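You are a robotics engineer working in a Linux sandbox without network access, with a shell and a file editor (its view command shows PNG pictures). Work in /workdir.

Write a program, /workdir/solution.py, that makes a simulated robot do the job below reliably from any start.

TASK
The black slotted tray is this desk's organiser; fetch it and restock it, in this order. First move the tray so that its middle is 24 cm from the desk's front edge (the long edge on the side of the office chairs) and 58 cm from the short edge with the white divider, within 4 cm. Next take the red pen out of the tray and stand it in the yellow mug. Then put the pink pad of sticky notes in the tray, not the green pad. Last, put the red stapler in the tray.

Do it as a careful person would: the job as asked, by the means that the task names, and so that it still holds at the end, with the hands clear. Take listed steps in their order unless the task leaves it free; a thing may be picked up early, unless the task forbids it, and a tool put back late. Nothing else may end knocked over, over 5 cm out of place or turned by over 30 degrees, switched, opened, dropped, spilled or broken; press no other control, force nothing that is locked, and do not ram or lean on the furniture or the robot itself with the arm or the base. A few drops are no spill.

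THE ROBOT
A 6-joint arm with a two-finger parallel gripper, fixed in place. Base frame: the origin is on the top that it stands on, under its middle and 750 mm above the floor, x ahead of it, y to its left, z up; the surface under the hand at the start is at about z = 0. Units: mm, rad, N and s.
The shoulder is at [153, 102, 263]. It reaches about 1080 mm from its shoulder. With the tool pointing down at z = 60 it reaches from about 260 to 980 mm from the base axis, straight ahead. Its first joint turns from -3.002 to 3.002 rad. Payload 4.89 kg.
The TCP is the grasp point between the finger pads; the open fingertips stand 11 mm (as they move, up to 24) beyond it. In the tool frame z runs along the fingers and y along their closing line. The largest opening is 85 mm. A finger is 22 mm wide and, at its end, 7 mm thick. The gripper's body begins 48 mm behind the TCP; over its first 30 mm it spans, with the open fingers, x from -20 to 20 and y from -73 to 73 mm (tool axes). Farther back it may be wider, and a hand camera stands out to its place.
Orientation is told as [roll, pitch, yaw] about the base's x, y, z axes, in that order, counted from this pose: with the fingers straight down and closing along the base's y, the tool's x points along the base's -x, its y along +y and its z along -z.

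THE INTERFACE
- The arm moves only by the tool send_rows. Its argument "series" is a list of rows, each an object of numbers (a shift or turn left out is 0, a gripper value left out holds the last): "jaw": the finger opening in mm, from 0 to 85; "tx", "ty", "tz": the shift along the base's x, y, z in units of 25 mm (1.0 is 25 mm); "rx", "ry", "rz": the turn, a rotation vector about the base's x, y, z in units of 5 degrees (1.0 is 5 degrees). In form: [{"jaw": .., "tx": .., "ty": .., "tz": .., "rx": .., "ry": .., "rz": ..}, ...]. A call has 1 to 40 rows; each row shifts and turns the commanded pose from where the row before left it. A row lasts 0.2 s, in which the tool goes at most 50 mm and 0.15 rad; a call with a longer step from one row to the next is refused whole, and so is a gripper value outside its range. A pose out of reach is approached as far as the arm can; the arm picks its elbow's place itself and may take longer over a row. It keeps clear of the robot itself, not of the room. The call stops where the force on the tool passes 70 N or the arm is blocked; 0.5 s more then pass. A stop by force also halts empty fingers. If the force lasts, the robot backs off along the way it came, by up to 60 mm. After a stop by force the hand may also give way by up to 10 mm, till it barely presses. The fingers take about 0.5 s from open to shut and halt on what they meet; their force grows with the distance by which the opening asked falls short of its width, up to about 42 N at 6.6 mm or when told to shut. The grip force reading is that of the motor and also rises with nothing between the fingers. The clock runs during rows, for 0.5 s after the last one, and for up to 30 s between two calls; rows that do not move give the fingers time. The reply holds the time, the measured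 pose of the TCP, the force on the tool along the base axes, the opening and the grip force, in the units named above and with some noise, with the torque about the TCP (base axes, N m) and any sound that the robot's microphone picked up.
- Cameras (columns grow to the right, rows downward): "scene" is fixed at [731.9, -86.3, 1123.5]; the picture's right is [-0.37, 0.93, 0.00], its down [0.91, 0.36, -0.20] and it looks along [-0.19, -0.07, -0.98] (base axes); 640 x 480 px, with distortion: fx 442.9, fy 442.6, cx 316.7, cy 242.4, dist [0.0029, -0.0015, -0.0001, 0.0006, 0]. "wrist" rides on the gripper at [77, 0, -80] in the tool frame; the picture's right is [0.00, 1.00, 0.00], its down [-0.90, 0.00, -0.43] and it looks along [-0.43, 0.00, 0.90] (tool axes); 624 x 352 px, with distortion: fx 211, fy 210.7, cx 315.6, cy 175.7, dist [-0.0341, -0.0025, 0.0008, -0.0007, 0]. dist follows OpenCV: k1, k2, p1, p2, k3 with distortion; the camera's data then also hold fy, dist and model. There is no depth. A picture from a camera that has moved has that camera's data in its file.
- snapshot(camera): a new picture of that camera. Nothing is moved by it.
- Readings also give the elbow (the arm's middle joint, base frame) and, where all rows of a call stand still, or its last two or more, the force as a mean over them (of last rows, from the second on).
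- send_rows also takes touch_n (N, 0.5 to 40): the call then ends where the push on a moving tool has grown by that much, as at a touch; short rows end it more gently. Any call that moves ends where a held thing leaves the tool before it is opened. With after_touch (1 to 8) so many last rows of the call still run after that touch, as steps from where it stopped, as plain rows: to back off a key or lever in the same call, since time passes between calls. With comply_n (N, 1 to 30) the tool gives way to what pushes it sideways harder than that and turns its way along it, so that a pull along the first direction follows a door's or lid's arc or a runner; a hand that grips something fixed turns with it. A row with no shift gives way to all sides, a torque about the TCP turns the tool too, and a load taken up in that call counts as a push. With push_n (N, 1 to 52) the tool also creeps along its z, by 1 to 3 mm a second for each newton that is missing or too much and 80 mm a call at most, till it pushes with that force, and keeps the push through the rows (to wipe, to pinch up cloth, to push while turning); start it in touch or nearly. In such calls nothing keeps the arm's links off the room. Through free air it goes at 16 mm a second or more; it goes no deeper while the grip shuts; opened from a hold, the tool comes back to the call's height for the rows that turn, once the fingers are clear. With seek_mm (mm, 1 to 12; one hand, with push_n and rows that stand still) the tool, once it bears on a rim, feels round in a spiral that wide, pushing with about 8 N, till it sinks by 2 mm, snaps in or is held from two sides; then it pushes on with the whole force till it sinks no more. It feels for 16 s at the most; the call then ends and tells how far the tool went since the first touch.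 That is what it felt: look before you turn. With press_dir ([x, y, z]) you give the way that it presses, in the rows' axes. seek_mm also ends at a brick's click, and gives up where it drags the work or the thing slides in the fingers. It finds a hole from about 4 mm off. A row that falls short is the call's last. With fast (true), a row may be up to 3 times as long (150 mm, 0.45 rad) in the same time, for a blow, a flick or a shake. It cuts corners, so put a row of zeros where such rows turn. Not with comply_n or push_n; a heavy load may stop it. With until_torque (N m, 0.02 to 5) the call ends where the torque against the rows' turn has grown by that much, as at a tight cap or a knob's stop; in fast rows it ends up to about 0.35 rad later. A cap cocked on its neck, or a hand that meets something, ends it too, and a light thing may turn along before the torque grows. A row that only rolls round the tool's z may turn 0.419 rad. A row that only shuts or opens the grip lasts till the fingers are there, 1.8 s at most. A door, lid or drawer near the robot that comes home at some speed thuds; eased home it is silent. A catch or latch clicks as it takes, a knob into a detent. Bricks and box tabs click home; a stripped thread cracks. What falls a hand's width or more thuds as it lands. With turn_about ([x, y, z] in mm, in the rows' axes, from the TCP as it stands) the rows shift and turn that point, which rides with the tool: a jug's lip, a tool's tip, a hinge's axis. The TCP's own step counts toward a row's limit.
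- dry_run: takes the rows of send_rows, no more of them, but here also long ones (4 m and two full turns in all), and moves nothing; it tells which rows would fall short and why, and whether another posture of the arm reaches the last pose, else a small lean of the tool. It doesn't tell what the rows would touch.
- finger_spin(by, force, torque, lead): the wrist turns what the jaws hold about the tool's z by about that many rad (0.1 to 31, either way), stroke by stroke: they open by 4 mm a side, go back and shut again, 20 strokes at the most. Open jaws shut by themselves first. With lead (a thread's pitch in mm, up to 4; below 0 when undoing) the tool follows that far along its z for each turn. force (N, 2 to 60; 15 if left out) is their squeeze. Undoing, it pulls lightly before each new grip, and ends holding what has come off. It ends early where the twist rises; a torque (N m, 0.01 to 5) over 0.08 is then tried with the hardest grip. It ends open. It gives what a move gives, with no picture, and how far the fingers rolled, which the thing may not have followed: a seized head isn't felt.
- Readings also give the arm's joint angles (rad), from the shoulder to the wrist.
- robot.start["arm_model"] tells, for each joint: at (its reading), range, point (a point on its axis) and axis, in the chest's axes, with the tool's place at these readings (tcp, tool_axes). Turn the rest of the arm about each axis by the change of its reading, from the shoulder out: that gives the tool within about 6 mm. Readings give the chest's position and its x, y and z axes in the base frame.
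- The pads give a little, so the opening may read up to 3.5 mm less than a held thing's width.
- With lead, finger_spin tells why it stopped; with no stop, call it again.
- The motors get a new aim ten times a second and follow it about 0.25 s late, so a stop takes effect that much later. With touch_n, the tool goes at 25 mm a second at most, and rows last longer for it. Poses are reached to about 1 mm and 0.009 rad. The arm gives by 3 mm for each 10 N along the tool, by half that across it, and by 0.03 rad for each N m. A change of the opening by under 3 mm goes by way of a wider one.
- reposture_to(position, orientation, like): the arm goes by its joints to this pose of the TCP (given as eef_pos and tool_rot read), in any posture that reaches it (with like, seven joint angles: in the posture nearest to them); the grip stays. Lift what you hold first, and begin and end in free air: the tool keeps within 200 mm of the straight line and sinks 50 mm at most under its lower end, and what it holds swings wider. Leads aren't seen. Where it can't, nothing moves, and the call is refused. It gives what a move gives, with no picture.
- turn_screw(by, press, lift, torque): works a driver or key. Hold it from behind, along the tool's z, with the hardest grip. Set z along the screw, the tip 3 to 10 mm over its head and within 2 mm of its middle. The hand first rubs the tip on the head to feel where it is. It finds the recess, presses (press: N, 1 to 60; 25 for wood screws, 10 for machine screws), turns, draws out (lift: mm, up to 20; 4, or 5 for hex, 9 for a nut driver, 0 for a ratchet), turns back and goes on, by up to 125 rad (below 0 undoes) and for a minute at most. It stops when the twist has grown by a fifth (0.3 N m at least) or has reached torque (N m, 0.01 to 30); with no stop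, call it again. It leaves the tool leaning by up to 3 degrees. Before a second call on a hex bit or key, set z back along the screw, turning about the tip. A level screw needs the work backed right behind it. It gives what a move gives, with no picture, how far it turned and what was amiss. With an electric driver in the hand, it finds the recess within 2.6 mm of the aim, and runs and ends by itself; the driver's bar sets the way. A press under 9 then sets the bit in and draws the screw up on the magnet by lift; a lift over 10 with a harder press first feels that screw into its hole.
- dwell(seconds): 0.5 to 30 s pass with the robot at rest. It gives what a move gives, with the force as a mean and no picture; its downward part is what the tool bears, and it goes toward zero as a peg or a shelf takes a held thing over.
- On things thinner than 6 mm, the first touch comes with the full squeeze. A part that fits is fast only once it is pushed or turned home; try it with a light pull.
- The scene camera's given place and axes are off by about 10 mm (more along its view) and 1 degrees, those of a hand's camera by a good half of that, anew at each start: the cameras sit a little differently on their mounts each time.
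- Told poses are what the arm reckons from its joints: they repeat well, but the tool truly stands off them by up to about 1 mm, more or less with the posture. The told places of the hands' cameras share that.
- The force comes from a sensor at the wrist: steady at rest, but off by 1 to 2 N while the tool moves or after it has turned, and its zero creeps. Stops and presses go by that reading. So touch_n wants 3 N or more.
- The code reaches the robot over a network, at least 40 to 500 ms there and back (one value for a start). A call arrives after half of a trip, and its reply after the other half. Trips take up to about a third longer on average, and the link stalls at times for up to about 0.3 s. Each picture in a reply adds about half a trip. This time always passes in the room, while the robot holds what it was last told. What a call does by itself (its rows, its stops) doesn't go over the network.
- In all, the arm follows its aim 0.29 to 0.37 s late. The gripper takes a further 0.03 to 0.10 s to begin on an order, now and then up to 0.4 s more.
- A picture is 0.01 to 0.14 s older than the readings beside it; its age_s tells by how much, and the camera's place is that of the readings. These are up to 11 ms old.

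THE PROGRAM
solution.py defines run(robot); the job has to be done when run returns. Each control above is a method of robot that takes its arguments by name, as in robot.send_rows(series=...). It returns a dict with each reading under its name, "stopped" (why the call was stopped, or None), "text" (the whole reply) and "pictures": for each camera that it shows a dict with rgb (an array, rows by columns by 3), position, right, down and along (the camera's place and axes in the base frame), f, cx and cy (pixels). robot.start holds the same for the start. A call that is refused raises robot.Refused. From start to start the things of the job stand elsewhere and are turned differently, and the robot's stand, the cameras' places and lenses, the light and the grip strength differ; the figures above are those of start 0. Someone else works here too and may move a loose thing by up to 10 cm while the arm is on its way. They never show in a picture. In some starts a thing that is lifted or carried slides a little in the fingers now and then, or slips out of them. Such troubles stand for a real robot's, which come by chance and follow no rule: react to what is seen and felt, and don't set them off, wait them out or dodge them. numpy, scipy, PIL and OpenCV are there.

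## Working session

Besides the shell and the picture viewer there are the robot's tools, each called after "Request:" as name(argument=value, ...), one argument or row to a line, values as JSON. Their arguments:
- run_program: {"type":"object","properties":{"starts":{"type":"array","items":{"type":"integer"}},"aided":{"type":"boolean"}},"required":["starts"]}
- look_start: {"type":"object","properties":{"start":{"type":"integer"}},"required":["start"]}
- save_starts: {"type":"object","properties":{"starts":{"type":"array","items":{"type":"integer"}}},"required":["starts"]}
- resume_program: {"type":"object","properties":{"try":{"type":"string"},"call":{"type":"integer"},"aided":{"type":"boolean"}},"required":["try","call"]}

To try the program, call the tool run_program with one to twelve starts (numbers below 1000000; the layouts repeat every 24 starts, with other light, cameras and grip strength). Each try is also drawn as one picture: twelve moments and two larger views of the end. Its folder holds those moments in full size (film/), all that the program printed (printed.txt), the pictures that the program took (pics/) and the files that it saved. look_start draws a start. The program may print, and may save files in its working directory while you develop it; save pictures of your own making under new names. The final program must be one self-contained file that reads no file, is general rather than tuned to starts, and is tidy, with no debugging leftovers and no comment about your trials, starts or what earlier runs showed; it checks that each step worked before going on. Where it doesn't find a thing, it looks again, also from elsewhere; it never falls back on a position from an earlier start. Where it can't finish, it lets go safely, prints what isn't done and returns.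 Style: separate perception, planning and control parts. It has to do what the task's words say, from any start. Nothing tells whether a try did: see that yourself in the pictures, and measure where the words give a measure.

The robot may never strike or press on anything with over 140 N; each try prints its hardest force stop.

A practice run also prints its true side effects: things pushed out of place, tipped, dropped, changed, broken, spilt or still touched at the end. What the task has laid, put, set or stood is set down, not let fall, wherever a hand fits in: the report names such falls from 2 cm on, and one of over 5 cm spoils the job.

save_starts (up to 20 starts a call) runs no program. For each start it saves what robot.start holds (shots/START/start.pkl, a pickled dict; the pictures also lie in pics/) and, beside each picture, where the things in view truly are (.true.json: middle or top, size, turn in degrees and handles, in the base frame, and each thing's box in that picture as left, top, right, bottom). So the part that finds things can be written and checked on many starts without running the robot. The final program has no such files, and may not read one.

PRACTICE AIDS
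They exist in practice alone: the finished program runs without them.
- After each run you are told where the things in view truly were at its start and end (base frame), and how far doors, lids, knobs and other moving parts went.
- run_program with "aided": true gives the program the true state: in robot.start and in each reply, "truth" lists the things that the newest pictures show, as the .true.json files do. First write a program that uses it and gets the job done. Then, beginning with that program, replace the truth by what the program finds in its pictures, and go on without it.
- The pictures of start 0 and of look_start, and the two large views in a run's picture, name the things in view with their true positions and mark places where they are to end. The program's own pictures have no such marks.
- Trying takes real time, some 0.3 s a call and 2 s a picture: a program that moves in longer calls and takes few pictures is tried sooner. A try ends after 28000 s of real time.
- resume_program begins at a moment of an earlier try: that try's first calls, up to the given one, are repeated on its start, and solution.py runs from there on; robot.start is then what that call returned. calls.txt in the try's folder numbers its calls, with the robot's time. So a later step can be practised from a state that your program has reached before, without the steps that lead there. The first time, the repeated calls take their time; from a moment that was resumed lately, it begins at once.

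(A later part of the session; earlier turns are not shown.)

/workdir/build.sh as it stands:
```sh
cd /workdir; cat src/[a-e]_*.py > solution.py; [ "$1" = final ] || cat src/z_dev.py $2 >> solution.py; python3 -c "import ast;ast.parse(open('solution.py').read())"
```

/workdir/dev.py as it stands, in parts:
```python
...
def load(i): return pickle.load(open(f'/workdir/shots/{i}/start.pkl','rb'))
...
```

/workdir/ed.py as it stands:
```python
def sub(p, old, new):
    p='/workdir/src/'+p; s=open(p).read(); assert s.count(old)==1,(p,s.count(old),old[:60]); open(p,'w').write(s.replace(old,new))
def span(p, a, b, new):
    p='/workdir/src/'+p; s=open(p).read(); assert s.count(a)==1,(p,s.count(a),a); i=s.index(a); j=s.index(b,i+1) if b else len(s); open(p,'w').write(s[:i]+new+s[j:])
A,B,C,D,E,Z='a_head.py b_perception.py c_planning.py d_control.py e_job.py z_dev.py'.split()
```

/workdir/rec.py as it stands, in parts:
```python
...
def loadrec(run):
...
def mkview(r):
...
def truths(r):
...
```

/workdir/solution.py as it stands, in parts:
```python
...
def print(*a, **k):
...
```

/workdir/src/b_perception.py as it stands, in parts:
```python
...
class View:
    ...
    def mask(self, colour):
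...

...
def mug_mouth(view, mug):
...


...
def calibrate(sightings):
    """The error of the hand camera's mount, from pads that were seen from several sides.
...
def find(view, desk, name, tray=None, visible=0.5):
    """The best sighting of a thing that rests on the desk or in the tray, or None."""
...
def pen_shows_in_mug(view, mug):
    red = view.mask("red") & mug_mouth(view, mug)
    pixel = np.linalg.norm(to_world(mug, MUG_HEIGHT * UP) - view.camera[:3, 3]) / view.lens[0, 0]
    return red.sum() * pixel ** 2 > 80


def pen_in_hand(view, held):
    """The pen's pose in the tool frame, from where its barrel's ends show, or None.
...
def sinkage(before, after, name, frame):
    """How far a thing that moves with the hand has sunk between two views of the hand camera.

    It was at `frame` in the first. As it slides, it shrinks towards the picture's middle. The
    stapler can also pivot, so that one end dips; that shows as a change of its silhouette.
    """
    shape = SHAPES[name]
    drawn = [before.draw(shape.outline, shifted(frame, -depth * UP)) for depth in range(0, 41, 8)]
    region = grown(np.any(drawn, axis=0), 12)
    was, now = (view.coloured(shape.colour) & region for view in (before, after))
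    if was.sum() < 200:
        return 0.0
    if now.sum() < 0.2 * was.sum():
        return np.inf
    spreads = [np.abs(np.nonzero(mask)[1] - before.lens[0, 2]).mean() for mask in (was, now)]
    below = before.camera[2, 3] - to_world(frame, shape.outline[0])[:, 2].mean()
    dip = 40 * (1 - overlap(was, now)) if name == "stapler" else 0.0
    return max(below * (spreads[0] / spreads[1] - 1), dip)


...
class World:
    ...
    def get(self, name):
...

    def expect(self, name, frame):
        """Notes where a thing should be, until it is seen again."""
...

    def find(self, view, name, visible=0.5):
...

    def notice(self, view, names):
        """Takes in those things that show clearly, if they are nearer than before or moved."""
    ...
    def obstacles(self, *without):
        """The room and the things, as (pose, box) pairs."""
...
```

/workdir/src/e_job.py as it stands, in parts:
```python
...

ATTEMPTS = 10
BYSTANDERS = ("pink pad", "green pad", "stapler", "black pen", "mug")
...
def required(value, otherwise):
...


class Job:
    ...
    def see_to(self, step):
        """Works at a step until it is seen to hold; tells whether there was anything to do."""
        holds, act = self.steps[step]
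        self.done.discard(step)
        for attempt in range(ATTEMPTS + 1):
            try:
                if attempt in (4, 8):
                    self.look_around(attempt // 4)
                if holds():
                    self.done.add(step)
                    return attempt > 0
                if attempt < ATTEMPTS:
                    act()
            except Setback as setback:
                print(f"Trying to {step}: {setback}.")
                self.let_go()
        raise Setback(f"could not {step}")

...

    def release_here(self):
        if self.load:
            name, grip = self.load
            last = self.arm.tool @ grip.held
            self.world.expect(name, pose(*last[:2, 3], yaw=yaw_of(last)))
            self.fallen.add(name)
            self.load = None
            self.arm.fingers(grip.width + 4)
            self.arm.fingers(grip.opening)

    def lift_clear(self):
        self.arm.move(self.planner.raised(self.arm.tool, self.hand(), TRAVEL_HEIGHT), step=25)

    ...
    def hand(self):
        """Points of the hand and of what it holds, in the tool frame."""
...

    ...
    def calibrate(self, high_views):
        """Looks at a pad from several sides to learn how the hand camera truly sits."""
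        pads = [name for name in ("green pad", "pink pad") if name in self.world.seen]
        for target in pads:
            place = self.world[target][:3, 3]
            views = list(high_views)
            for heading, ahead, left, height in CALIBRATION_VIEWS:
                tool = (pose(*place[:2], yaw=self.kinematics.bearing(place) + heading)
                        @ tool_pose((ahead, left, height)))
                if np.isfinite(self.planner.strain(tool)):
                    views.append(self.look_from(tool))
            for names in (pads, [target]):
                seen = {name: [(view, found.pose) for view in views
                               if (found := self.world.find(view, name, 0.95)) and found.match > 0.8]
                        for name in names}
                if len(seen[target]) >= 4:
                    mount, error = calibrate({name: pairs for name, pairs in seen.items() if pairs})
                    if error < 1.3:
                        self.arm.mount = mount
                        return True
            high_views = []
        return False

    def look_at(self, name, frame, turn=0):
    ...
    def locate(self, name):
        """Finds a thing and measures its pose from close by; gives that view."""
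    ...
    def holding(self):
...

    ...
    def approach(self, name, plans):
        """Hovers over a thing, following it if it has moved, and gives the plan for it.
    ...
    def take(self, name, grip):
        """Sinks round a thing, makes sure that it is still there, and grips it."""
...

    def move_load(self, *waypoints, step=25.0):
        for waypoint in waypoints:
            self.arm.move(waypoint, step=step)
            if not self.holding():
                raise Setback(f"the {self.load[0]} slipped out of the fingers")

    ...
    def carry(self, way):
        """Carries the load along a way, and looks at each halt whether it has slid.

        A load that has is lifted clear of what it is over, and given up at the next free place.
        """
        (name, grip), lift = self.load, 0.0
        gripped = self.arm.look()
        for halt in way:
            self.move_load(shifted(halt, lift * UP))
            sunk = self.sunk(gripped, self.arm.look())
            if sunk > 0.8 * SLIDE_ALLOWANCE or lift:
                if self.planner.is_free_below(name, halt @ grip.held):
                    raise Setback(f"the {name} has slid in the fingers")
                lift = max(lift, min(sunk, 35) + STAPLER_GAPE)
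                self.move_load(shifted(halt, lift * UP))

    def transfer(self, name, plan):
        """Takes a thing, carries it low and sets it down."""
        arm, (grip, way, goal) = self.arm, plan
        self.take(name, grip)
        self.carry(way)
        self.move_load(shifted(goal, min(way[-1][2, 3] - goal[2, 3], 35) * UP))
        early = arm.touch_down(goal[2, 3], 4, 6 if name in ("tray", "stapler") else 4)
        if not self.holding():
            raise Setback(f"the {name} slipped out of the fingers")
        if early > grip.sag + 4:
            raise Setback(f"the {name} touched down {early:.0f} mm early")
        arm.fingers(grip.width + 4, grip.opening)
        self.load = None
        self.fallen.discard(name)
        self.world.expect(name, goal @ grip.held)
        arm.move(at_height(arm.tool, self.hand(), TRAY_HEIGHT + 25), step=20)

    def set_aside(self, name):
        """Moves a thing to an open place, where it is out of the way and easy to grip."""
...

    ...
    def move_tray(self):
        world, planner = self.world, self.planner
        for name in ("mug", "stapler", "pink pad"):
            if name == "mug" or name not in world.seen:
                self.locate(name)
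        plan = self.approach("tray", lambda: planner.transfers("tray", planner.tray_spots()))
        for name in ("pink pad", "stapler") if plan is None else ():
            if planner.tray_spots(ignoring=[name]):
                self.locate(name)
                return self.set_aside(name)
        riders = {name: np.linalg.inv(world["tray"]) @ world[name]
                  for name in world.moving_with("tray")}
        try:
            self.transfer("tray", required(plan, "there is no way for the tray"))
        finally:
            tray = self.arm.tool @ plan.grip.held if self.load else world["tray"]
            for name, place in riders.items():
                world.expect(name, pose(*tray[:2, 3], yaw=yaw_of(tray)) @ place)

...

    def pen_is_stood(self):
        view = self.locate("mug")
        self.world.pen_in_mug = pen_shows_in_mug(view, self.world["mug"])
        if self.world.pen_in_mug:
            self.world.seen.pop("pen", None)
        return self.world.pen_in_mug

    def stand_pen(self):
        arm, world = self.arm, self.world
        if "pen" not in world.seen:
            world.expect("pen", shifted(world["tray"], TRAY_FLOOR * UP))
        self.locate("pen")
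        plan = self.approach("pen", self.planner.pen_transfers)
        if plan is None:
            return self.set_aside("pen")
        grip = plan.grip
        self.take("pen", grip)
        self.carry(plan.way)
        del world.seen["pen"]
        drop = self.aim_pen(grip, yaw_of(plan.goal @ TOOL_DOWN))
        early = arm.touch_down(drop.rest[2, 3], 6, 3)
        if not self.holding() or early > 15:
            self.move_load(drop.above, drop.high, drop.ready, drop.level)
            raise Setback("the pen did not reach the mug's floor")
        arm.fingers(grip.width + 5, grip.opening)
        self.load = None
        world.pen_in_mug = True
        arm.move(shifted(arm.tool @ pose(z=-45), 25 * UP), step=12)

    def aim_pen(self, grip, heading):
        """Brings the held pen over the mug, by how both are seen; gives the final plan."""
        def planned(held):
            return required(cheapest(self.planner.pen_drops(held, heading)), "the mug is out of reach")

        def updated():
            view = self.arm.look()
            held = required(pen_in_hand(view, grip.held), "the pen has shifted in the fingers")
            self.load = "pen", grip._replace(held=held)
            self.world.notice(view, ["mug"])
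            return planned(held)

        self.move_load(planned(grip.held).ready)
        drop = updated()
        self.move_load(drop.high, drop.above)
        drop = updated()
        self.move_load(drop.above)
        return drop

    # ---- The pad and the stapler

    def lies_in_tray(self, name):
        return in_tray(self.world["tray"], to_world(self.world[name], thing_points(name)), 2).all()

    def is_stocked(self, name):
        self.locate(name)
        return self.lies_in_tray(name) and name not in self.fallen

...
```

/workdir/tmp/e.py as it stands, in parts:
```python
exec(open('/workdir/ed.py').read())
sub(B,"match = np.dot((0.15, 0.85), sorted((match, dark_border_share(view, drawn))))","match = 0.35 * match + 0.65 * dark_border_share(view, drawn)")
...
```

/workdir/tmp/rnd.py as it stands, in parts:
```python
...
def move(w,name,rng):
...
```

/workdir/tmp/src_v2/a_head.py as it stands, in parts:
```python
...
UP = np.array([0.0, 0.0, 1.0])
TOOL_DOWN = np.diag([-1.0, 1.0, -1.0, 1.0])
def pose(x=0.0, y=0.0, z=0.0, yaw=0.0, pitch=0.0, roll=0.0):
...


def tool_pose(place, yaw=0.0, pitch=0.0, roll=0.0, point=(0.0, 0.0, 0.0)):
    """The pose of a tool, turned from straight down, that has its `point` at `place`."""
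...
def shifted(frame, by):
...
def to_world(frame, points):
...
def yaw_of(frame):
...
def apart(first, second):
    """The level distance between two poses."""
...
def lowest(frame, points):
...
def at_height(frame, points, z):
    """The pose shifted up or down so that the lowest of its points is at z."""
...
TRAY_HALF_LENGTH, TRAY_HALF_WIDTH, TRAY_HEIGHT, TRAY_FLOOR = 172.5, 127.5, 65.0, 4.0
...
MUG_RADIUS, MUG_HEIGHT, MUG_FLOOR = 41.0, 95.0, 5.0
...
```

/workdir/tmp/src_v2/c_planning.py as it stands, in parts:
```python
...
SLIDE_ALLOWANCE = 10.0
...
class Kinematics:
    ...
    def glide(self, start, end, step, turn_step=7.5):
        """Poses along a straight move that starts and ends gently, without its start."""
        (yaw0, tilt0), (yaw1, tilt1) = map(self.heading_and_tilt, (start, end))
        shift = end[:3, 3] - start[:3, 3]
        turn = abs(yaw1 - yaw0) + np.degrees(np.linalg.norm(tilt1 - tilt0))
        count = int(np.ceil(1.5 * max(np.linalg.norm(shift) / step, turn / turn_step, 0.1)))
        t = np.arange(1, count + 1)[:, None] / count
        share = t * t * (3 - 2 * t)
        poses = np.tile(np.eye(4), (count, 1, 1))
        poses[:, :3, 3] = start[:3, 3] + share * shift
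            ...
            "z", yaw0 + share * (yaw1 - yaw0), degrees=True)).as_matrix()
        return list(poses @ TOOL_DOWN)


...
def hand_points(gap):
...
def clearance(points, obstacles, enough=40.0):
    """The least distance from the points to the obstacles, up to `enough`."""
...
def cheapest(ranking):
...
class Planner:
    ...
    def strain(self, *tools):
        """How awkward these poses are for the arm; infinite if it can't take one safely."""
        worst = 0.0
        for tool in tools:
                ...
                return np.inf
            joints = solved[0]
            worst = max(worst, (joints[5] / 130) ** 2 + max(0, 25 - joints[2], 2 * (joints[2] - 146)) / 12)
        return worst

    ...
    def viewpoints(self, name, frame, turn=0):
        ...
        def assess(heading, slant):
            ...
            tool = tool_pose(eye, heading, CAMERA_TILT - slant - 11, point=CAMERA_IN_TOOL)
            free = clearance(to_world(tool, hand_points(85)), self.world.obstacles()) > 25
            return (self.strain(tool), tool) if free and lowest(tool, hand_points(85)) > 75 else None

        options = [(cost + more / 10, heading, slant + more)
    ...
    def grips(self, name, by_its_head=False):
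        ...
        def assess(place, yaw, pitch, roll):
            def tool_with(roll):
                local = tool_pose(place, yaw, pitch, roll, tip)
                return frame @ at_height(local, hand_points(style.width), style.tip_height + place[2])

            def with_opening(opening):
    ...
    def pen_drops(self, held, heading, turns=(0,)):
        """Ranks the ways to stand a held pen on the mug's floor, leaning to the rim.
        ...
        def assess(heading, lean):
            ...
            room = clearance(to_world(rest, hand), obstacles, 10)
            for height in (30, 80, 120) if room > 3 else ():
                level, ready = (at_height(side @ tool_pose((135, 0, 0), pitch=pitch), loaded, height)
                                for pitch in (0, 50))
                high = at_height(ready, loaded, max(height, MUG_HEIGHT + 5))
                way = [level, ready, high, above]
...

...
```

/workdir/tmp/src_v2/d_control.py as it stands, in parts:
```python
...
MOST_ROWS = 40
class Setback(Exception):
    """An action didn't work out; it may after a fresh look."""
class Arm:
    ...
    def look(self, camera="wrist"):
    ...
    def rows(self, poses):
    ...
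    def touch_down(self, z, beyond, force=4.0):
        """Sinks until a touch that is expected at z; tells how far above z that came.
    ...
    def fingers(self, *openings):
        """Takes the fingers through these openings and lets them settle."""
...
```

Request:
run_program(
  starts=[63,64,65,66,67,68,69,70,71,72,73,74],
  aided=true,
)

```text
start 63: the program ran to its end; ended at 502 s after 351 calls; force stops 0; side effects: none; picture: runs/022_start63/film.png
truly, at the start (base frame, mm): letter tray middle [643.0, -176.0, 33.0], turned 45.0 degrees; spare desk top [548.0, -258.0, 0.0], turned -45.0 degrees; pen middle [643.0, -176.0, 9.0], turned -45.0 degrees; mug middle [462.0, 14.0, 48.0], turned -143.0 degrees; sticky notes middle [547.0, -416.0, 5.0], turned 139.0 degrees; letter tray top [643.0, -176.0, 4.0], turned 45.0 degrees; stapler middle [753.0, -488.0, 16.0], turned 101.0 degrees
truly, at the end (base frame, mm): letter tray middle [374.0, -213.0, 33.0], turned 41.0 degrees; spare desk top [548.0, -258.0, 0.0], turned -45.0 degrees; pen middle [459.0, 38.0, 74.0], turned -40.0 degrees; mug middle [462.0, 14.0, 48.0], turned -143.0 degrees; sticky notes middle [329.0, -162.0, 9.0], turned 131.0 degrees; letter tray top [374.0, -213.0, 4.0], turned 41.0 degrees; stapler middle [427.0, -277.0, 20.0], turned 41.0 degrees; stapler arm middle [428.0, -276.0, 45.0], turned to -0.0 degrees (shut 0.0, open 9.0); sticky notes middle [424.0, -494.0, 5.0], turned -45.0 degrees
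truly, parts that move: stapler arm turns from 0 (shut) to 9 (open) degrees: -0 at the start, -0 to 3.8 on the way, -0 at the end
put pink pad in tray: pink pad is not between fingers.
put pink pad in tray: (stopped in row 7: held thing left tool).
put pink pad in tray: pink pad slipped out of fingers.
put stapler in tray: stapler has slid in fingers.
The job is done.

start 64: the program ran to its end; ended at 332 s after 248 calls; force stops 0; side effects: none; picture: runs/022_start64/film.png
truly, at the start (base frame, mm): letter tray middle [716.0, -217.0, 33.0], turned 45.0 degrees; spare desk top [513.0, -293.0, 0.0], turned -45.0 degrees; pen middle [716.0, -217.0, 9.0], turned -45.0 degrees; mug middle [509.0, 26.0, 48.0], turned 81.0 degrees; sticky notes middle [732.0, -542.0, 5.0], turned 31.0 degrees; letter tray top [716.0, -217.0, 4.0], turned 45.0 degrees; stapler middle [619.0, -613.0, 16.0], turned 117.0 degrees
truly, at the end (base frame, mm): letter tray middle [348.0, -248.0, 33.0], turned 57.0 degrees; spare desk top [513.0, -293.0, 0.0], turned -45.0 degrees; pen middle [488.0, 25.0, 75.0], turned -43.0 degrees; mug middle [509.0, 26.0, 48.0], turned 81.0 degrees; sticky notes middle [289.0, -210.0, 9.0], turned 58.0 degrees; letter tray top [348.0, -248.0, 4.0], turned 57.0 degrees; stapler middle [414.0, -292.0, 20.0], turned 57.0 degrees; stapler arm middle [415.0, -291.0, 45.0], turned to -0.0 degrees (shut 0.0, open 9.0); sticky notes middle [497.0, -535.0, 5.0], turned -45.0 degrees
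truly, parts that move: stapler arm turns from 0 (shut) to 9 (open) degrees: -0 at the start, -0 to -0 on the way, -0 at the end; cable flap turns from 0 (shut) to 88 (open) degrees: 37 at the start, 37 to 37 on the way, 37 at the end
put stapler in tray: fingers met something on their way round stapler.
The job is done.

start 65: the program ran to its end; ended at 460 s after 302 calls; force stops 0; side effects: none; picture: runs/022_start65/film.png
truly, at the start (base frame, mm): letter tray middle [701.0, -232.0, 33.0], turned 45.0 degrees; spare desk top [513.0, -293.0, 0.0], turned -45.0 degrees; pen middle [701.0, -232.0, 9.0], turned -45.0 degrees; mug middle [426.0, 121.0, 48.0], turned -76.0 degrees; sticky notes middle [538.0, -451.0, 5.0], turned -2.0 degrees; letter tray top [701.0, -232.0, 4.0], turned 45.0 degrees; stapler middle [854.0, -541.0, 16.0], turned -157.0 degrees
truly, at the end (base frame, mm): letter tray middle [349.0, -250.0, 33.0], turned 57.0 degrees; spare desk top [513.0, -293.0, 0.0], turned -45.0 degrees; pen middle [406.0, 155.0, 76.0], turned -45.0 degrees; mug middle [426.0, 121.0, 48.0], turned -76.0 degrees; sticky notes middle [290.0, -213.0, 9.0], turned 57.0 degrees; letter tray top [349.0, -250.0, 4.0], turned 57.0 degrees; stapler middle [416.0, -293.0, 20.0], turned -123.0 degrees; stapler arm middle [415.0, -294.0, 45.0], turned to -0.0 degrees (shut 0.0, open 9.0); sticky notes middle [482.0, -551.0, 5.0], turned -45.0 degrees
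truly, parts that move: stapler arm turns from 0 (shut) to 9 (open) degrees: -0 at the start, -0 to 1.7 on the way, -0 at the end; cable flap turns from 0 (shut) to 88 (open) degrees: 37 at the start, 37 to 37 on the way, 37 at the end
stand red pen in mug: pen slipped out of fingers.
put pink pad in tray: pink pad slipped out of fingers.
put stapler in tray: stapler has slid in fingers.
The job is done.

start 66: the program ran to its end; ended at 433 s after 246 calls; force stops 0; side effects: none; picture: runs/022_start66/film.png
truly, at the start (base frame, mm): letter tray middle [707.0, -311.0, 33.0], turned 45.0 degrees; spare desk top [513.0, -293.0, 0.0], turned -45.0 degrees; pen middle [707.0, -311.0, 9.0], turned -45.0 degrees; mug middle [425.0, 134.0, 48.0], turned -97.0 degrees; sticky notes middle [514.0, -407.0, 5.0], turned -135.0 degrees; letter tray top [707.0, -311.0, 4.0], turned 45.0 degrees; stapler middle [704.0, -797.0, 16.0], turned 123.0 degrees; sticky notes middle [488.0, -629.0, 5.0], turned -45.0 degrees
truly, at the end (base frame, mm): letter tray middle [341.0, -256.0, 33.0], turned 57.0 degrees; spare desk top [513.0, -293.0, 0.0], turned -45.0 degrees; pen middle [410.0, 169.0, 75.0], turned -43.0 degrees; mug middle [425.0, 134.0, 48.0], turned -97.0 degrees; sticky notes middle [283.0, -219.0, 9.0], turned -123.0 degrees; letter tray top [341.0, -256.0, 4.0], turned 57.0 degrees; stapler middle [422.0, -279.0, 20.0], turned 56.0 degrees; stapler arm middle [423.0, -277.0, 45.0], turned to -0.0 degrees (shut 0.0, open 9.0); sticky notes middle [488.0, -629.0, 5.0], turned -45.0 degrees
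truly, parts that move: stapler arm turns from 0 (shut) to 9 (open) degrees: -0 at the start, -0 to -0 on the way, -0 at the end; cable flap turns from 0 (shut) to 88 (open) degrees: 37 at the start, 37 to 37 on the way, 37 at the end
The job is done.

start 67: the program ran to its end; ended at 466 s after 317 calls; force stops 0; side effects: none; picture: runs/022_start67/film.png
truly, at the start (base frame, mm): letter tray middle [617.0, -220.0, 33.0], turned 45.0 degrees; spare desk top [513.0, -293.0, 0.0], turned -45.0 degrees; pen middle [617.0, -220.0, 9.0], turned -45.0 degrees; mug middle [557.0, 104.0, 48.0], turned -25.0 degrees; sticky notes middle [277.0, -456.0, 5.0], turned 8.0 degrees; letter tray top [617.0, -220.0, 4.0], turned 45.0 degrees; stapler middle [772.0, -552.0, 16.0], turned 99.0 degrees
truly, at the end (base frame, mm): letter tray middle [348.0, -250.0, 33.0], turned 57.0 degrees; spare desk top [513.0, -293.0, 0.0], turned -45.0 degrees; pen middle [524.0, 129.0, 76.0], turned -48.0 degrees; mug middle [557.0, 104.0, 48.0], turned -25.0 degrees; sticky notes middle [290.0, -213.0, 9.0], turned 57.0 degrees; letter tray top [348.0, -250.0, 4.0], turned 57.0 degrees; stapler middle [415.0, -295.0, 20.0], turned 57.0 degrees; stapler arm middle [415.0, -293.0, 45.0], turned to -0.0 degrees (shut 0.0, open 9.0); sticky notes middle [398.0, -539.0, 5.0], turned -45.0 degrees
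truly, parts that move: stapler arm turns from 0 (shut) to 9 (open) degrees: -0 at the start, -0 to 1.2 on the way, -0 at the end; cable flap turns from 0 (shut) to 88 (open) degrees: 37 at the start, 37 to 37 on the way, 37 at the end
put pink pad in tray: pink pad slipped out of fingers.
put stapler in tray: stapler has slid in fingers.
The job is done.

start 68: the program ran to its end; ended at 334 s after 227 calls; force stops 0; side effects: none; picture: runs/022_start68/film.png
truly, at the start (base frame, mm): letter tray middle [665.0, -198.0, 33.0], turned 45.0 degrees; spare desk top [548.0, -258.0, 0.0], turned -45.0 degrees; pen middle [665.0, -198.0, 9.0], turned -45.0 degrees; mug middle [303.0, 89.0, 48.0], turned 21.0 degrees; sticky notes middle [515.0, -605.0, 5.0], turned 118.0 degrees; letter tray top [665.0, -198.0, 4.0], turned 45.0 degrees; stapler middle [780.0, -534.0, 16.0], turned 87.0 degrees; sticky notes middle [445.0, -516.0, 5.0], turned -45.0 degrees
truly, at the end (base frame, mm): letter tray middle [375.0, -215.0, 33.0], turned 45.0 degrees; spare desk top [548.0, -258.0, 0.0], turned -45.0 degrees; pen middle [264.0, 87.0, 75.0], turned -5.0 degrees; mug middle [303.0, 89.0, 48.0], turned 21.0 degrees; sticky notes middle [326.0, -166.0, 9.0], turned 135.0 degrees; letter tray top [375.0, -215.0, 4.0], turned 45.0 degrees; stapler middle [432.0, -274.0, 20.0], turned 45.0 degrees; stapler arm middle [433.0, -273.0, 45.0], turned to -0.0 degrees (shut 0.0, open 9.0); sticky notes middle [445.0, -516.0, 5.0], turned -45.0 degrees
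truly, parts that move: stapler arm turns from 0 (shut) to 9 (open) degrees: -0 at the start, -0 to -0 on the way, -0 at the end; cable flap turns from 0 (shut) to 88 (open) degrees: 37 at the start, 37 to 37 on the way, 37 at the end
The job is done.

start 69: the program ran to its end; ended at 426 s after 261 calls; force stops 0; side effects: none; picture: runs/022_start69/film.png
truly, at the start (base frame, mm): letter tray middle [753.0, -109.0, 33.0], turned 45.0 degrees; spare desk top [513.0, -223.0, 0.0], turned -45.0 degrees; pen middle [753.0, -109.0, 10.0], turned -45.0 degrees; mug middle [405.0, 65.0, 48.0], turned -114.0 degrees; sticky notes middle [836.0, -376.0, 5.0], turned -51.0 degrees; letter tray top [753.0, -109.0, 5.0], turned 45.0 degrees; stapler middle [677.0, -469.0, 16.0], turned -30.0 degrees; sticky notes middle [534.0, -428.0, 5.0], turned -45.0 degrees
truly, at the end (base frame, mm): letter tray middle [354.0, -176.0, 33.0], turned 73.0 degrees; spare desk top [513.0, -223.0, 0.0], turned -45.0 degrees; pen middle [393.0, 95.0, 75.0], turned -39.0 degrees; mug middle [405.0, 65.0, 48.0], turned -114.0 degrees; sticky notes middle [329.0, -173.0, 9.0], turned -17.0 degrees; letter tray top [354.0, -176.0, 4.0], turned 73.0 degrees; stapler middle [429.0, -204.0, 20.0], turned -107.0 degrees; stapler arm middle [429.0, -205.0, 45.0], turned to -0.0 degrees (shut 0.0, open 9.0); sticky notes middle [534.0, -428.0, 5.0], turned -45.0 degrees
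truly, parts that move: stapler arm turns from 0 (shut) to 9 (open) degrees: -0 at the start, -0 to -0 on the way, -0 at the end; cable flap turns from 0 (shut) to 88 (open) degrees: 37 at the start, 37 to 37 on the way, 37 at the end
The job is done.

start 70: the program ran to its end; ended at 298 s after 223 calls; force stops 0; side effects: none; picture: runs/022_start70/film.png
truly, at the start (base frame, mm): letter tray middle [725.0, -208.0, 33.0], turned 45.0 degrees; spare desk top [513.0, -293.0, 0.0], turned -45.0 degrees; pen middle [725.0, -208.0, 9.0], turned -45.0 degrees; mug middle [517.0, 144.0, 48.0], turned -112.0 degrees; sticky notes middle [572.0, -433.0, 5.0], turned -105.0 degrees; letter tray top [725.0, -208.0, 4.0], turned 45.0 degrees; stapler middle [666.0, -624.0, 16.0], turned -179.0 degrees
truly, at the end (base frame, mm): letter tray middle [348.0, -250.0, 33.0], turned 57.0 degrees; spare desk top [513.0, -293.0, 0.0], turned -45.0 degrees; pen middle [505.0, 175.0, 75.0], turned -36.0 degrees; mug middle [517.0, 144.0, 48.0], turned -112.0 degrees; sticky notes middle [289.0, -212.0, 9.0], turned -123.0 degrees; letter tray top [348.0, -250.0, 4.0], turned 57.0 degrees; stapler middle [414.0, -295.0, 20.0], turned 57.0 degrees; stapler arm middle [415.0, -294.0, 45.0], turned to -0.0 degrees (shut 0.0, open 9.0); sticky notes middle [506.0, -526.0, 5.0], turned -45.0 degrees
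truly, parts that move: stapler arm turns from 0 (shut) to 9 (open) degrees: -0 at the start, -0 to -0 on the way, -0 at the end; cable flap turns from 0 (shut) to 88 (open) degrees: 37 at the start, 37 to 37 on the way, 37 at the end
The job is done.

start 71: the program ran to its end; ended at 495 s after 318 calls; force stops 0; side effects: none; picture: runs/022_start71/film.png
truly, at the start (base frame, mm): letter tray middle [735.0, -198.0, 33.0], turned 45.0 degrees; spare desk top [548.0, -258.0, 0.0], turned -45.0 degrees; pen middle [735.0, -198.0, 9.0], turned -45.0 degrees; mug middle [485.0, 122.0, 48.0], turned -43.0 degrees; sticky notes middle [820.0, -503.0, 5.0], turned -126.0 degrees; letter tray top [735.0, -198.0, 4.0], turned 45.0 degrees; stapler middle [659.0, -700.0, 16.0], turned -22.0 degrees
truly, at the end (base frame, mm): letter tray middle [372.0, -213.0, 33.0], turned 41.0 degrees; spare desk top [548.0, -258.0, 0.0], turned -45.0 degrees; pen middle [463.0, 154.0, 74.0], turned -68.0 degrees; mug middle [485.0, 122.0, 48.0], turned -43.0 degrees; sticky notes middle [326.0, -161.0, 9.0], turned -139.0 degrees; letter tray top [372.0, -213.0, 4.0], turned 41.0 degrees; stapler middle [425.0, -274.0, 20.0], turned -139.0 degrees; stapler arm middle [424.0, -275.0, 45.0], turned to -0.0 degrees (shut 0.0, open 9.0); sticky notes middle [516.0, -516.0, 5.0], turned -45.0 degrees
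truly, parts that move: stapler arm turns from 0 (shut) to 9 (open) degrees: -0 at the start, -0 to 0.1 on the way, -0 at the end; cable flap turns from 0 (shut) to 88 (open) degrees: 37 at the start, 37 to 37 on the way, 37 at the end
put pink pad in tray: pink pad is not between fingers.
put pink pad in tray: (stopped in row 17: held thing left tool).
put stapler in tray: stapler has slid in fingers.
The job is done.

start 72: the program ran to its end; ended at 414 s after 313 calls; force stops 0; side effects: none; picture: runs/022_start72/film.png
truly, at the start (base frame, mm): letter tray middle [759.0, -174.0, 33.0], turned 45.0 degrees; spare desk top [548.0, -258.0, 0.0], turned -45.0 degrees; pen middle [759.0, -174.0, 9.0], turned -45.0 degrees; mug middle [520.0, 109.0, 48.0], turned -52.0 degrees; sticky notes middle [611.0, -417.0, 5.0], turned 175.0 degrees; letter tray top [759.0, -174.0, 4.0], turned 45.0 degrees; stapler middle [719.0, -594.0, 16.0], turned -145.0 degrees
truly, at the end (base frame, mm): letter tray middle [376.0, -212.0, 33.0], turned 45.0 degrees; spare desk top [548.0, -258.0, 0.0], turned -45.0 degrees; pen middle [487.0, 134.0, 76.0], turned -25.0 degrees; mug middle [520.0, 109.0, 48.0], turned -52.0 degrees; sticky notes middle [326.0, -165.0, 9.0], turned 136.0 degrees; letter tray top [376.0, -212.0, 4.0], turned 45.0 degrees; stapler middle [431.0, -271.0, 20.0], turned 46.0 degrees; stapler arm middle [432.0, -270.0, 45.0], turned to -0.0 degrees (shut 0.0, open 9.0); sticky notes middle [540.0, -493.0, 5.0], turned -45.0 degrees
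truly, parts that move: stapler arm turns from 0 (shut) to 9 (open) degrees: -0 at the start, -0 to 1.1 on the way, -0 at the end; cable flap turns from 0 (shut) to 88 (open) degrees: 37 at the start, 37 to 37 on the way, 37 at the end
stand red pen in mug: (stopped in row 3: held thing left tool).
put stapler in tray: stapler has slid in fingers.
The job is done.

start 73: the program ran to its end; ended at 378 s after 266 calls; force stops 0; side effects: none; picture: runs/022_start73/film.png
truly, at the start (base frame, mm): letter tray middle [692.0, -241.0, 33.0], turned 45.0 degrees; spare desk top [513.0, -293.0, 0.0], turned -45.0 degrees; pen middle [692.0, -241.0, 9.0], turned -45.0 degrees; mug middle [472.0, 143.0, 48.0], turned 62.0 degrees; sticky notes middle [569.0, -657.0, 5.0], turned -95.0 degrees; letter tray top [692.0, -241.0, 4.0], turned 45.0 degrees; stapler middle [625.0, -513.0, 16.0], turned -27.0 degrees
truly, at the end (base frame, mm): letter tray middle [345.0, -259.0, 33.0], turned 53.0 degrees; spare desk top [513.0, -293.0, 0.0], turned -45.0 degrees; pen middle [444.0, 143.0, 75.0], turned -41.0 degrees; mug middle [472.0, 143.0, 48.0], turned 62.0 degrees; sticky notes middle [289.0, -218.0, 9.0], turned -37.0 degrees; letter tray top [345.0, -259.0, 4.0], turned 53.0 degrees; stapler middle [409.0, -308.0, 20.0], turned -127.0 degrees; stapler arm middle [408.0, -309.0, 45.0], turned to -0.0 degrees (shut 0.0, open 9.0); sticky notes middle [473.0, -559.0, 5.0], turned -45.0 degrees
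truly, parts that move: stapler arm turns from 0 (shut) to 9 (open) degrees: -0 at the start, -0 to -0 on the way, -0 at the end; cable flap turns from 0 (shut) to 88 (open) degrees: 37 at the start, 37 to 37 on the way, 37 at the end
The job is done.

start 74: the program ran to its end; ended at 312 s after 229 calls; force stops 0; side effects: none; picture: runs/022_start74/film.png
truly, at the start (base frame, mm): letter tray middle [665.0, -268.0, 33.0], turned 45.0 degrees; spare desk top [548.0, -258.0, 0.0], turned -45.0 degrees; pen middle [665.0, -268.0, 9.0], turned -45.0 degrees; mug middle [426.0, 88.0, 48.0], turned 97.0 degrees; sticky notes middle [477.0, -466.0, 5.0], turned 56.0 degrees; letter tray top [665.0, -268.0, 4.0], turned 45.0 degrees; stapler middle [586.0, -628.0, 16.0], turned -72.0 degrees
truly, at the end (base frame, mm): letter tray middle [373.0, -213.0, 33.0], turned 41.0 degrees; spare desk top [548.0, -258.0, 0.0], turned -45.0 degrees; pen middle [410.0, 86.0, 75.0], turned -37.0 degrees; mug middle [426.0, 88.0, 48.0], turned 97.0 degrees; sticky notes middle [329.0, -162.0, 9.0], turned 41.0 degrees; letter tray top [373.0, -213.0, 4.0], turned 41.0 degrees; stapler middle [429.0, -275.0, 20.0], turned -139.0 degrees; stapler arm middle [428.0, -276.0, 45.0], turned to -0.0 degrees (shut 0.0, open 9.0); sticky notes middle [446.0, -587.0, 5.0], turned -45.0 degrees
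truly, parts that move: stapler arm turns from 0 (shut) to 9 (open) degrees: -0 at the start, -0 to -0 on the way, -0 at the end; cable flap turns from 0 (shut) to 88 (open) degrees: 37 at the start, 37 to 37 on the way, 37 at the end
The job is done.
```

```bash
cd /workdir && ./ev 022 | cut -c1-150; for d in runs/022_*; do grep -h -E "SLID (sticky|stapler)" $d/log.txt | sed -e 's/.*gap=/gap=/' -e 's/ F=.*SLID/ /' -e 's/\.0//g' -e "s/^/${d##*start} /" | cut -c1-90; done; ./lg 022_start64 "approach stapler" 7 200
```

```text
022_start63 sunk:tray6/8 sunk:tray6/7 sunk:tray6/6 sunk:tray6/9 sunk:tray6/8 sunk:tray6/9 sunk:tray6/8 sunk:tray6/7 sunk:tray6/8
022_start64 MOVE:stapler70@255.8
022_start65 sunk:pen-1/11 sunk:pen0/11 sunk:stap31/34
022_start66 sunk:stap8/2 sunk:stap8/3 sunk:stap8/2 sunk:stap7/3
022_start67 sunk:tray7/8 sunk:stap24/34
022_start68
022_start69
022_start70
022_start71 sunk:tray7/8 sunk:tray7/9 MOVE:stickynotes95@245.1 sunk:stap24/34
022_start72 sunk:stap29/34
022_start73
022_start74
63 gap=61.9 g=0  sticky notes [-39, -12, 33] [550, -435, 5, 133, 0] 
63 gap=61.9 g=0  sticky notes [1, -1, 34] [533, -398, 5, 131, 0] 
63 gap=35.5 g=23  stapler [-2, -0, 34] [508, -374, 16, 40, 0] 
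63 gap=34.8 g=22  stapler [1, 0, 4] [507, -372, 41, 39, 15] 
65 gap=62.4 g=0  sticky notes [-0, -0, 33] [538, -451, 5, -2, 0] 
65 gap=76 g=24  sticky notes [0, -1, 4] [290, -213, 9, 57, 0] 
65 gap=35.5 g=11  stapler [-11, 1, 32] [857, -542, 16, -157, 0] 
67 gap=64 g=0  sticky notes [1, -0, 82] [289, -211, 9, 57, 0] 
67 gap=35.3 g=24  stapler [0, 0, 33] [772, -552, 16, 99, 0] 
71 gap=62.3 g=0  sticky notes [-58, 60, 32] [633, -401, 5, -134, 0] 
71 gap=35.7 g=43  stapler [4, -0, 33] [658, -701, 16, -22, 0] 
72 gap=35.6 g=41  stapler [-8, -1, 35] [635, -491, 16, 85, 0] 
approach stapler (618.5,-611.4,0 y-63.3) -> ((618,-611,25.4 [0,0,-63]),62,5,(415,-291,58.4 [0,0,-123]),(414.9,-291,4 y-122.5)) mark (339.4,-249,0 y-45.1) [7.8s]
send n=1 t=251.7 (618,-612,103.7 [0,0,-63]) gap=62 g=0 F=[0.3,0.1,0.1] 
snap 54 w take:stapler<transfer:stapler<stock:stapler 
confirm stapler m=0.97 d=0.3
send n=27 {touch_n: 5} t=255.8 (618,-612,62.5 [0,0,-63]) gap=62 g=0 F=[-0.4,0.3,1.4] row 17: the force on the tool chan T:stapler[668,-663,16,114,0] 
send n=13 {touch_n: 5} t=257.1 (619,-612,62.2 [0,0,-63]) gap=62 g=0 F=[-0.9,-0.5,1.7] row 3: the force on the tool chang 
PRINT Trying to put the stapler in the tray: the fingers met something on their way round the stapler.
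```

```bash
cd /workdir && sh build.sh final && awk 'length>100{print FILENAME":"FNR": "$0}' src/[a-e]_*.py; python3 -m pyflakes solution.py 2>&1 | head; python3 - <<'E'
import ast,re,collections
s=open('/workdir/solution.py').read(); t=ast.parse(s)
names=[n.name for n in ast.walk(t) if isinstance(n,(ast.FunctionDef,ast.ClassDef))]+[x.id for n in t.body if isinstance(n,ast.Assign) for tt in n.targets for x in ast.walk(tt) if isinstance(x,ast.Name)]
print([n for n in set(names) if len(re.findall(r'\b'+n+r'\b',s))<2])
E
sh build.sh
```

```text
src/b_perception.py:255:     """How much of a silhouette's border is darker inside than outside; glare within is no matter."""
src/b_perception.py:444:     best = max((s for s in sightings if s.match > least and s.visible > 0.3), key=merit, default=None)
src/c_planning.py:70:         lift = np.arctan2(r, z) - np.arctan2(self.fore * np.sin(elbow), self.upper + self.fore * cosine)
src/c_planning.py:100:         poses[:, :3, :3] = (Rotation.from_rotvec(tilt0 + share * (tilt1 - tilt0)) * Rotation.from_euler(
src/c_planning.py:207:             worst = max(worst, (joints[5] / 130) ** 2 + max(0, 25 - joints[2], 2 * (joints[2] - 146)) / 12)
src/c_planning.py:250:             headings = [(cost, yaw_of(frame) + turn + by) for cost, by in ((0, 90), (0, -90), (4, 0), (4, 180))]
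src/c_planning.py:258:             return (self.strain(tool), tool) if free and lowest(tool, hand_points(85)) > 75 else None
src/c_planning.py:275:                 return frame @ at_height(local, hand_points(style.width), style.tip_height + place[2])
src/c_planning.py:384:             halts += [tool for tool, here, then in zip(poses, over, over[1:] + [True]) if here or then]
src/c_planning.py:401:             ends = np.concatenate([to_world(at_height(p, load, height), points) for p in (start, goal)])
src/c_planning.py:404:             return list(map(widened, obstacles, np.clip((gaps - margin - 2) * 0.7, 0, slack))), margin
src/c_planning.py:470:                 level, ready = (at_height(side @ tool_pose((135, 0, 0), pitch=pitch), loaded, height)
src/d_control.py:54:             return not self.robot.dry_run(series=self.rows(poses[:MOST_ROWS])).get("would fall short")
src/e_job.py:182:                                if (found := self.world.find(view, name, 0.95)) and found.match > 0.8]
src/e_job.py:385:             return required(cheapest(self.planner.pen_drops(held, heading)), "the mug is out of reach")
python3.13: No module named pyflakes
['__getitem__']
```

```bash
cd /workdir && cat > tmp/e1.py <<'EOF'
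exec(open('/workdir/ed.py').read())
sub(B,'''"""How much of a silhouette's border is darker inside than outside; glare within is no matter."""''','''"""How much of a silhouette's border is darker inside than outside, whatever glares within."""''')
sub(B,'''    best = max((s for s in sightings if s.match > least and s.visible > 0.3), key=merit, default=None)
''','''    likely = [sighting for sighting in sightings if sighting.match > least and sighting.visible > 0.3]
    best = max(likely, key=merit, default=None)
'''.replace("[sighting for sighting in sightings if sighting.match > least and sighting.visible > 0.3]","[seen for seen in sightings if seen.match > least and seen.visible > 0.3]"))
sub(B,"dip = 40 * (1","dip = 38 * (1")
sub(C,'''        lift = np.arctan2(r, z) - np.arctan2(self.fore * np.sin(elbow), self.upper + self.fore * cosine)
''','''        sweep = np.arctan2(self.fore * np.sin(elbow), self.upper + self.fore * cosine)
        lift = np.arctan2(r, z) - sweep
''')
span(C,'''        poses = np.tile(np.eye(4), (count, 1, 1))''','''        return list(poses @ TOOL_DOWN)''','''        tilts = Rotation.from_rotvec(tilt0 + share * (tilt1 - tilt0))
        yaws = Rotation.from_euler("z", yaw0 + share * (yaw1 - yaw0), degrees=True)
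        poses = np.tile(np.eye(4), (count, 1, 1))
        poses[:, :3, 3] = start[:3, 3] + share * shift
        poses[:, :3, :3] = (tilts * yaws).as_matrix()
''')
sub(C,'''            joints = solved[0]
            worst = max(worst, (joints[5] / 130) ** 2 + max(0, 25 - joints[2], 2 * (joints[2] - 146)) / 12)
''','''            elbow, roll = solved[0][[2, 5]]
            worst = max(worst, (roll / 130) ** 2 + max(0, 25 - elbow, 2 * (elbow - 146)) / 12)
''')
sub(C,'''            headings = [(cost, yaw_of(frame) + turn + by) for cost, by in ((0, 90), (0, -90), (4, 0), (4, 180))]
''','''            headings = [(cost, yaw_of(frame) + turn + by)
                        for cost, by in ((0, 90), (0, -90), (4, 0), (4, 180))]
''')
sub(C,'''            free = clearance(to_world(tool, hand_points(85)), self.world.obstacles()) > 25
            return (self.strain(tool), tool) if free and lowest(tool, hand_points(85)) > 75 else None
''','''            hand = to_world(tool, hand_points(85))
            free = clearance(hand, self.world.obstacles()) > 25 and hand[:, 2].min() > 75
            return (self.strain(tool), tool) if free else None
''')
sub(C,'''                local = tool_pose(place, yaw, pitch, roll, tip)
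                return frame @ at_height(local, hand_points(style.width), style.tip_height + place[2])
''','''                return frame @ at_height(tool_pose(place, yaw, pitch, roll, tip),
                                         hand_points(style.width), style.tip_height + place[2])
''')
sub(C,'''            halts += [tool for tool, here, then in zip(poses, over, over[1:] + [True]) if here or then]
''','''            halts += itertools.compress(poses, np.logical_or(over, over[1:] + [True]))
''')
sub(C,'''            ends = np.concatenate([to_world(at_height(p, load, height), points) for p in (start, goal)])
''','''            ends = np.concatenate([to_world(at_height(tool, load, height), points)
                                   for tool in (start, goal)])
''')
sub(C,'''            return list(map(widened, obstacles, np.clip((gaps - margin - 2) * 0.7, 0, slack))), margin
''','''            spare = np.clip((gaps - margin - 2) * 0.7, 0, slack)
            return list(map(widened, obstacles, spare)), margin
''')
sub(C,'''            for height in (30, 80, 120) if room > 3 else ():
                level, ready = (at_height(side @ tool_pose((135, 0, 0), pitch=pitch), loaded, height)
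                                for pitch in (0, 50))
''','''            beside = [side @ tool_pose((135, 0, 0), pitch=pitch) for pitch in (0, 50)]
            for height in (30, 80, 120) if room > 3 else ():
                level, ready = (at_height(tool, loaded, height) for tool in beside)
''')
sub(D,'''            return not self.robot.dry_run(series=self.rows(poses[:MOST_ROWS])).get("would fall short")
        except self.robot.Refused:
            return False
''','''            answer = self.robot.dry_run(series=self.rows(poses[:MOST_ROWS]))
        except self.robot.Refused:
            return False
        return not answer.get("would fall short")
''')
sub(E,'''            for names in (pads, [target]):
                seen = {name: [(view, found.pose) for view in views
                               if (found := self.world.find(view, name, 0.95)) and found.match > 0.8]
                        for name in names}
                if len(seen[target]) >= 4:
                    mount, error = calibrate({name: pairs for name, pairs in seen.items() if pairs})
                    if error < 1.3:
                        self.arm.mount = mount
                        return True
            high_views = []
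        return False
''','''            seen = {name: list(self.clear_sightings(name, views)) for name in pads}
            for names in (pads, [target]) if len(seen[target]) >= 4 else ():
                mount, error = calibrate({name: seen[name] for name in names if seen[name]})
                if error < 1.3:
                    self.arm.mount = mount
                    return True
            high_views = []
        return False

    def clear_sightings(self, name, views):
        for view in views:
            found = self.world.find(view, name, 0.95)
            if found and found.match > 0.8:
                yield view, found.pose
''')
sub(E,"if sunk > 0.8 * SLIDE_ALLOWANCE or lift:","if sunk > SLIDE_ALLOWANCE or lift:")
sub(E,"ATTEMPTS = 10","ATTEMPTS = 12")
span(E,'    def pen_is_stood(self):','    # ---- The pad and the stapler','''    def pen_is_stood(self):
        world = self.world
        view = self.locate("mug")
        world.pen_in_mug = pen_shows_in_mug(view, world["mug"])
        if world.pen_in_mug:
            world.seen.pop("pen", None)
            if "pen" in self.fallen:
                print("The pen slipped into the mug before it was set down.")
                self.fallen.discard("pen")
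        return world.pen_in_mug

    def stand_pen(self):
        arm, world = self.arm, self.world
        if "pen" not in world.seen:
            world.expect("pen", shifted(world["tray"], TRAY_FLOOR * UP))
        self.locate("pen")
        plan = self.approach("pen", self.planner.pen_transfers)
        if plan is None:
            self.set_aside("pen")
            return
        self.take("pen", plan.grip)
        self.carry(plan.way)
        self.lower_pen(plan.grip, yaw_of(plan.goal @ TOOL_DOWN))
        self.release()
        del world.seen["pen"]
        world.pen_in_mug = True
        arm.move(shifted(arm.tool @ pose(z=-45), 25 * UP), step=12)

    def lower_pen(self, grip, heading):
        """Lowers the held pen to the mug's floor; if that fails, the hand goes back as it came."""
        trail = [self.arm.tool]

        def advance(*waypoints):
            for waypoint in waypoints:
                self.move_load(waypoint)
                trail.append(waypoint)

        try:
            advance(self.pen_drop(heading).ready)
            self.look_at_held_pen(grip)
            drop = self.pen_drop(heading)
            advance(drop.high, drop.above)
            self.look_at_held_pen(grip)
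            drop = self.pen_drop(heading)
            advance(drop.above)
            if self.arm.touch_down(drop.rest[2, 3], 6, 3) > 15 or not self.holding():
                raise Setback("the pen did not reach the mug's floor")
        except Setback:
            self.move_load(*reversed(trail))
            raise

    def look_at_held_pen(self, grip):
        """Takes in how the pen sits in the fingers now, and where the mug is."""
        view = self.arm.look()
        held = required(pen_in_hand(view, grip.held), "the pen has shifted in the fingers")
        self.load = "pen", grip._replace(held=held)
        self.world.notice(view, ["mug"])

    def pen_drop(self, heading):
        drops = self.planner.pen_drops(self.load[1].held, heading)
        return required(cheapest(drops), "the mug is out of reach")

''')
span(E,'    def release_here(self):','    def lift_clear','''    def release_here(self):
        if self.load:
            name, grip = self.load
            last = self.arm.tool @ grip.held
            self.release()
            self.world.expect(name, pose(*last[:2, 3], yaw=yaw_of(last)))
            self.fallen.add(name)

''')
sub(E,'''        arm.fingers(grip.width + 4, grip.opening)
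        self.load = None
        self.fallen.discard(name)
        self.world.expect''','''        self.release()
        self.world.expect''')
sub(E,'''    def move_load(self''','''    def release(self):
        """Loosens the fingers so that the load settles between them, then opens them."""
        (name, grip), self.load = self.load, None
        self.fallen.discard(name)
        self.arm.fingers(grip.width + 4)
        self.arm.fingers(grip.opening)

    def move_load(self''')
sub(E,'''                self.locate(name)
                return self.set_aside(name)
''','''                self.locate(name)
                self.set_aside(name)
                return
''')
sub(E,'''    except Setback as setback:
        print(f"Stopping: {setback}.")
''','''    except Exception as trouble:
        print(f"Stopping: {trouble!r}.")
''')
EOF
python3 tmp/e1.py && sh build.sh && awk 'length>100{print FILENAME":"FNR": "$0}' src/[a-e]_*.py; cat > tmp/t1.py <<'E'
exec(open('/workdir/rec.py').read())
X=[]
for run in sorted(glob.glob('runs/02[012]_*')):
    R=loadrec(run[5:])
    for k,r in enumerate(R[:-1]):
        if 'look_at:mug' in r['by'] and 'look_at:mug' not in R[k+1]['by']:
            v=mkview(r); mug=R[k+1]['seen']['mug']; T=truths(r).get('pen')
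            red=v.mask('red')&mug_mouth(v,mug); px=np.linalg.norm(to_world(mug, MUG_HEIGHT * UP) - v.camera[:3, 3]) / v.lens[0, 0]
            X.append((T is not None and apart(T,mug)<50,round(red.sum()*px**2),run[5:],k))
X.sort(); n=sum(not x[0] for x in X); print(len(X),n,X[n-3:n+8],X[(n+len(X))//2])
E
python3 tmp/t1.py
```

```text
158 89 [(False, 0, '022_start74', 12), (False, 0, '022_start74', 24), (False, 3, '022_start71', 12), (True, 168, '020_start45', 76), (True, 174, '020_start45', 45), (True, 241, '021_start52', 33), (True, 250, '022_start66', 72), (True, 255, '022_start66', 46), (True, 260, '021_start52', 65), (True, 265, '020_start49', 42), (True, 266, '020_start41', 37)] (True, 321, '021_start62', 75)
```

```bash
cd /workdir && python3 - <<'E'
exec(open('/workdir/ed.py').read())
sub(B,'pixel ** 2 > 80','pixel ** 2 > 55')
E
sh build.sh
```

```text
(no output)
```

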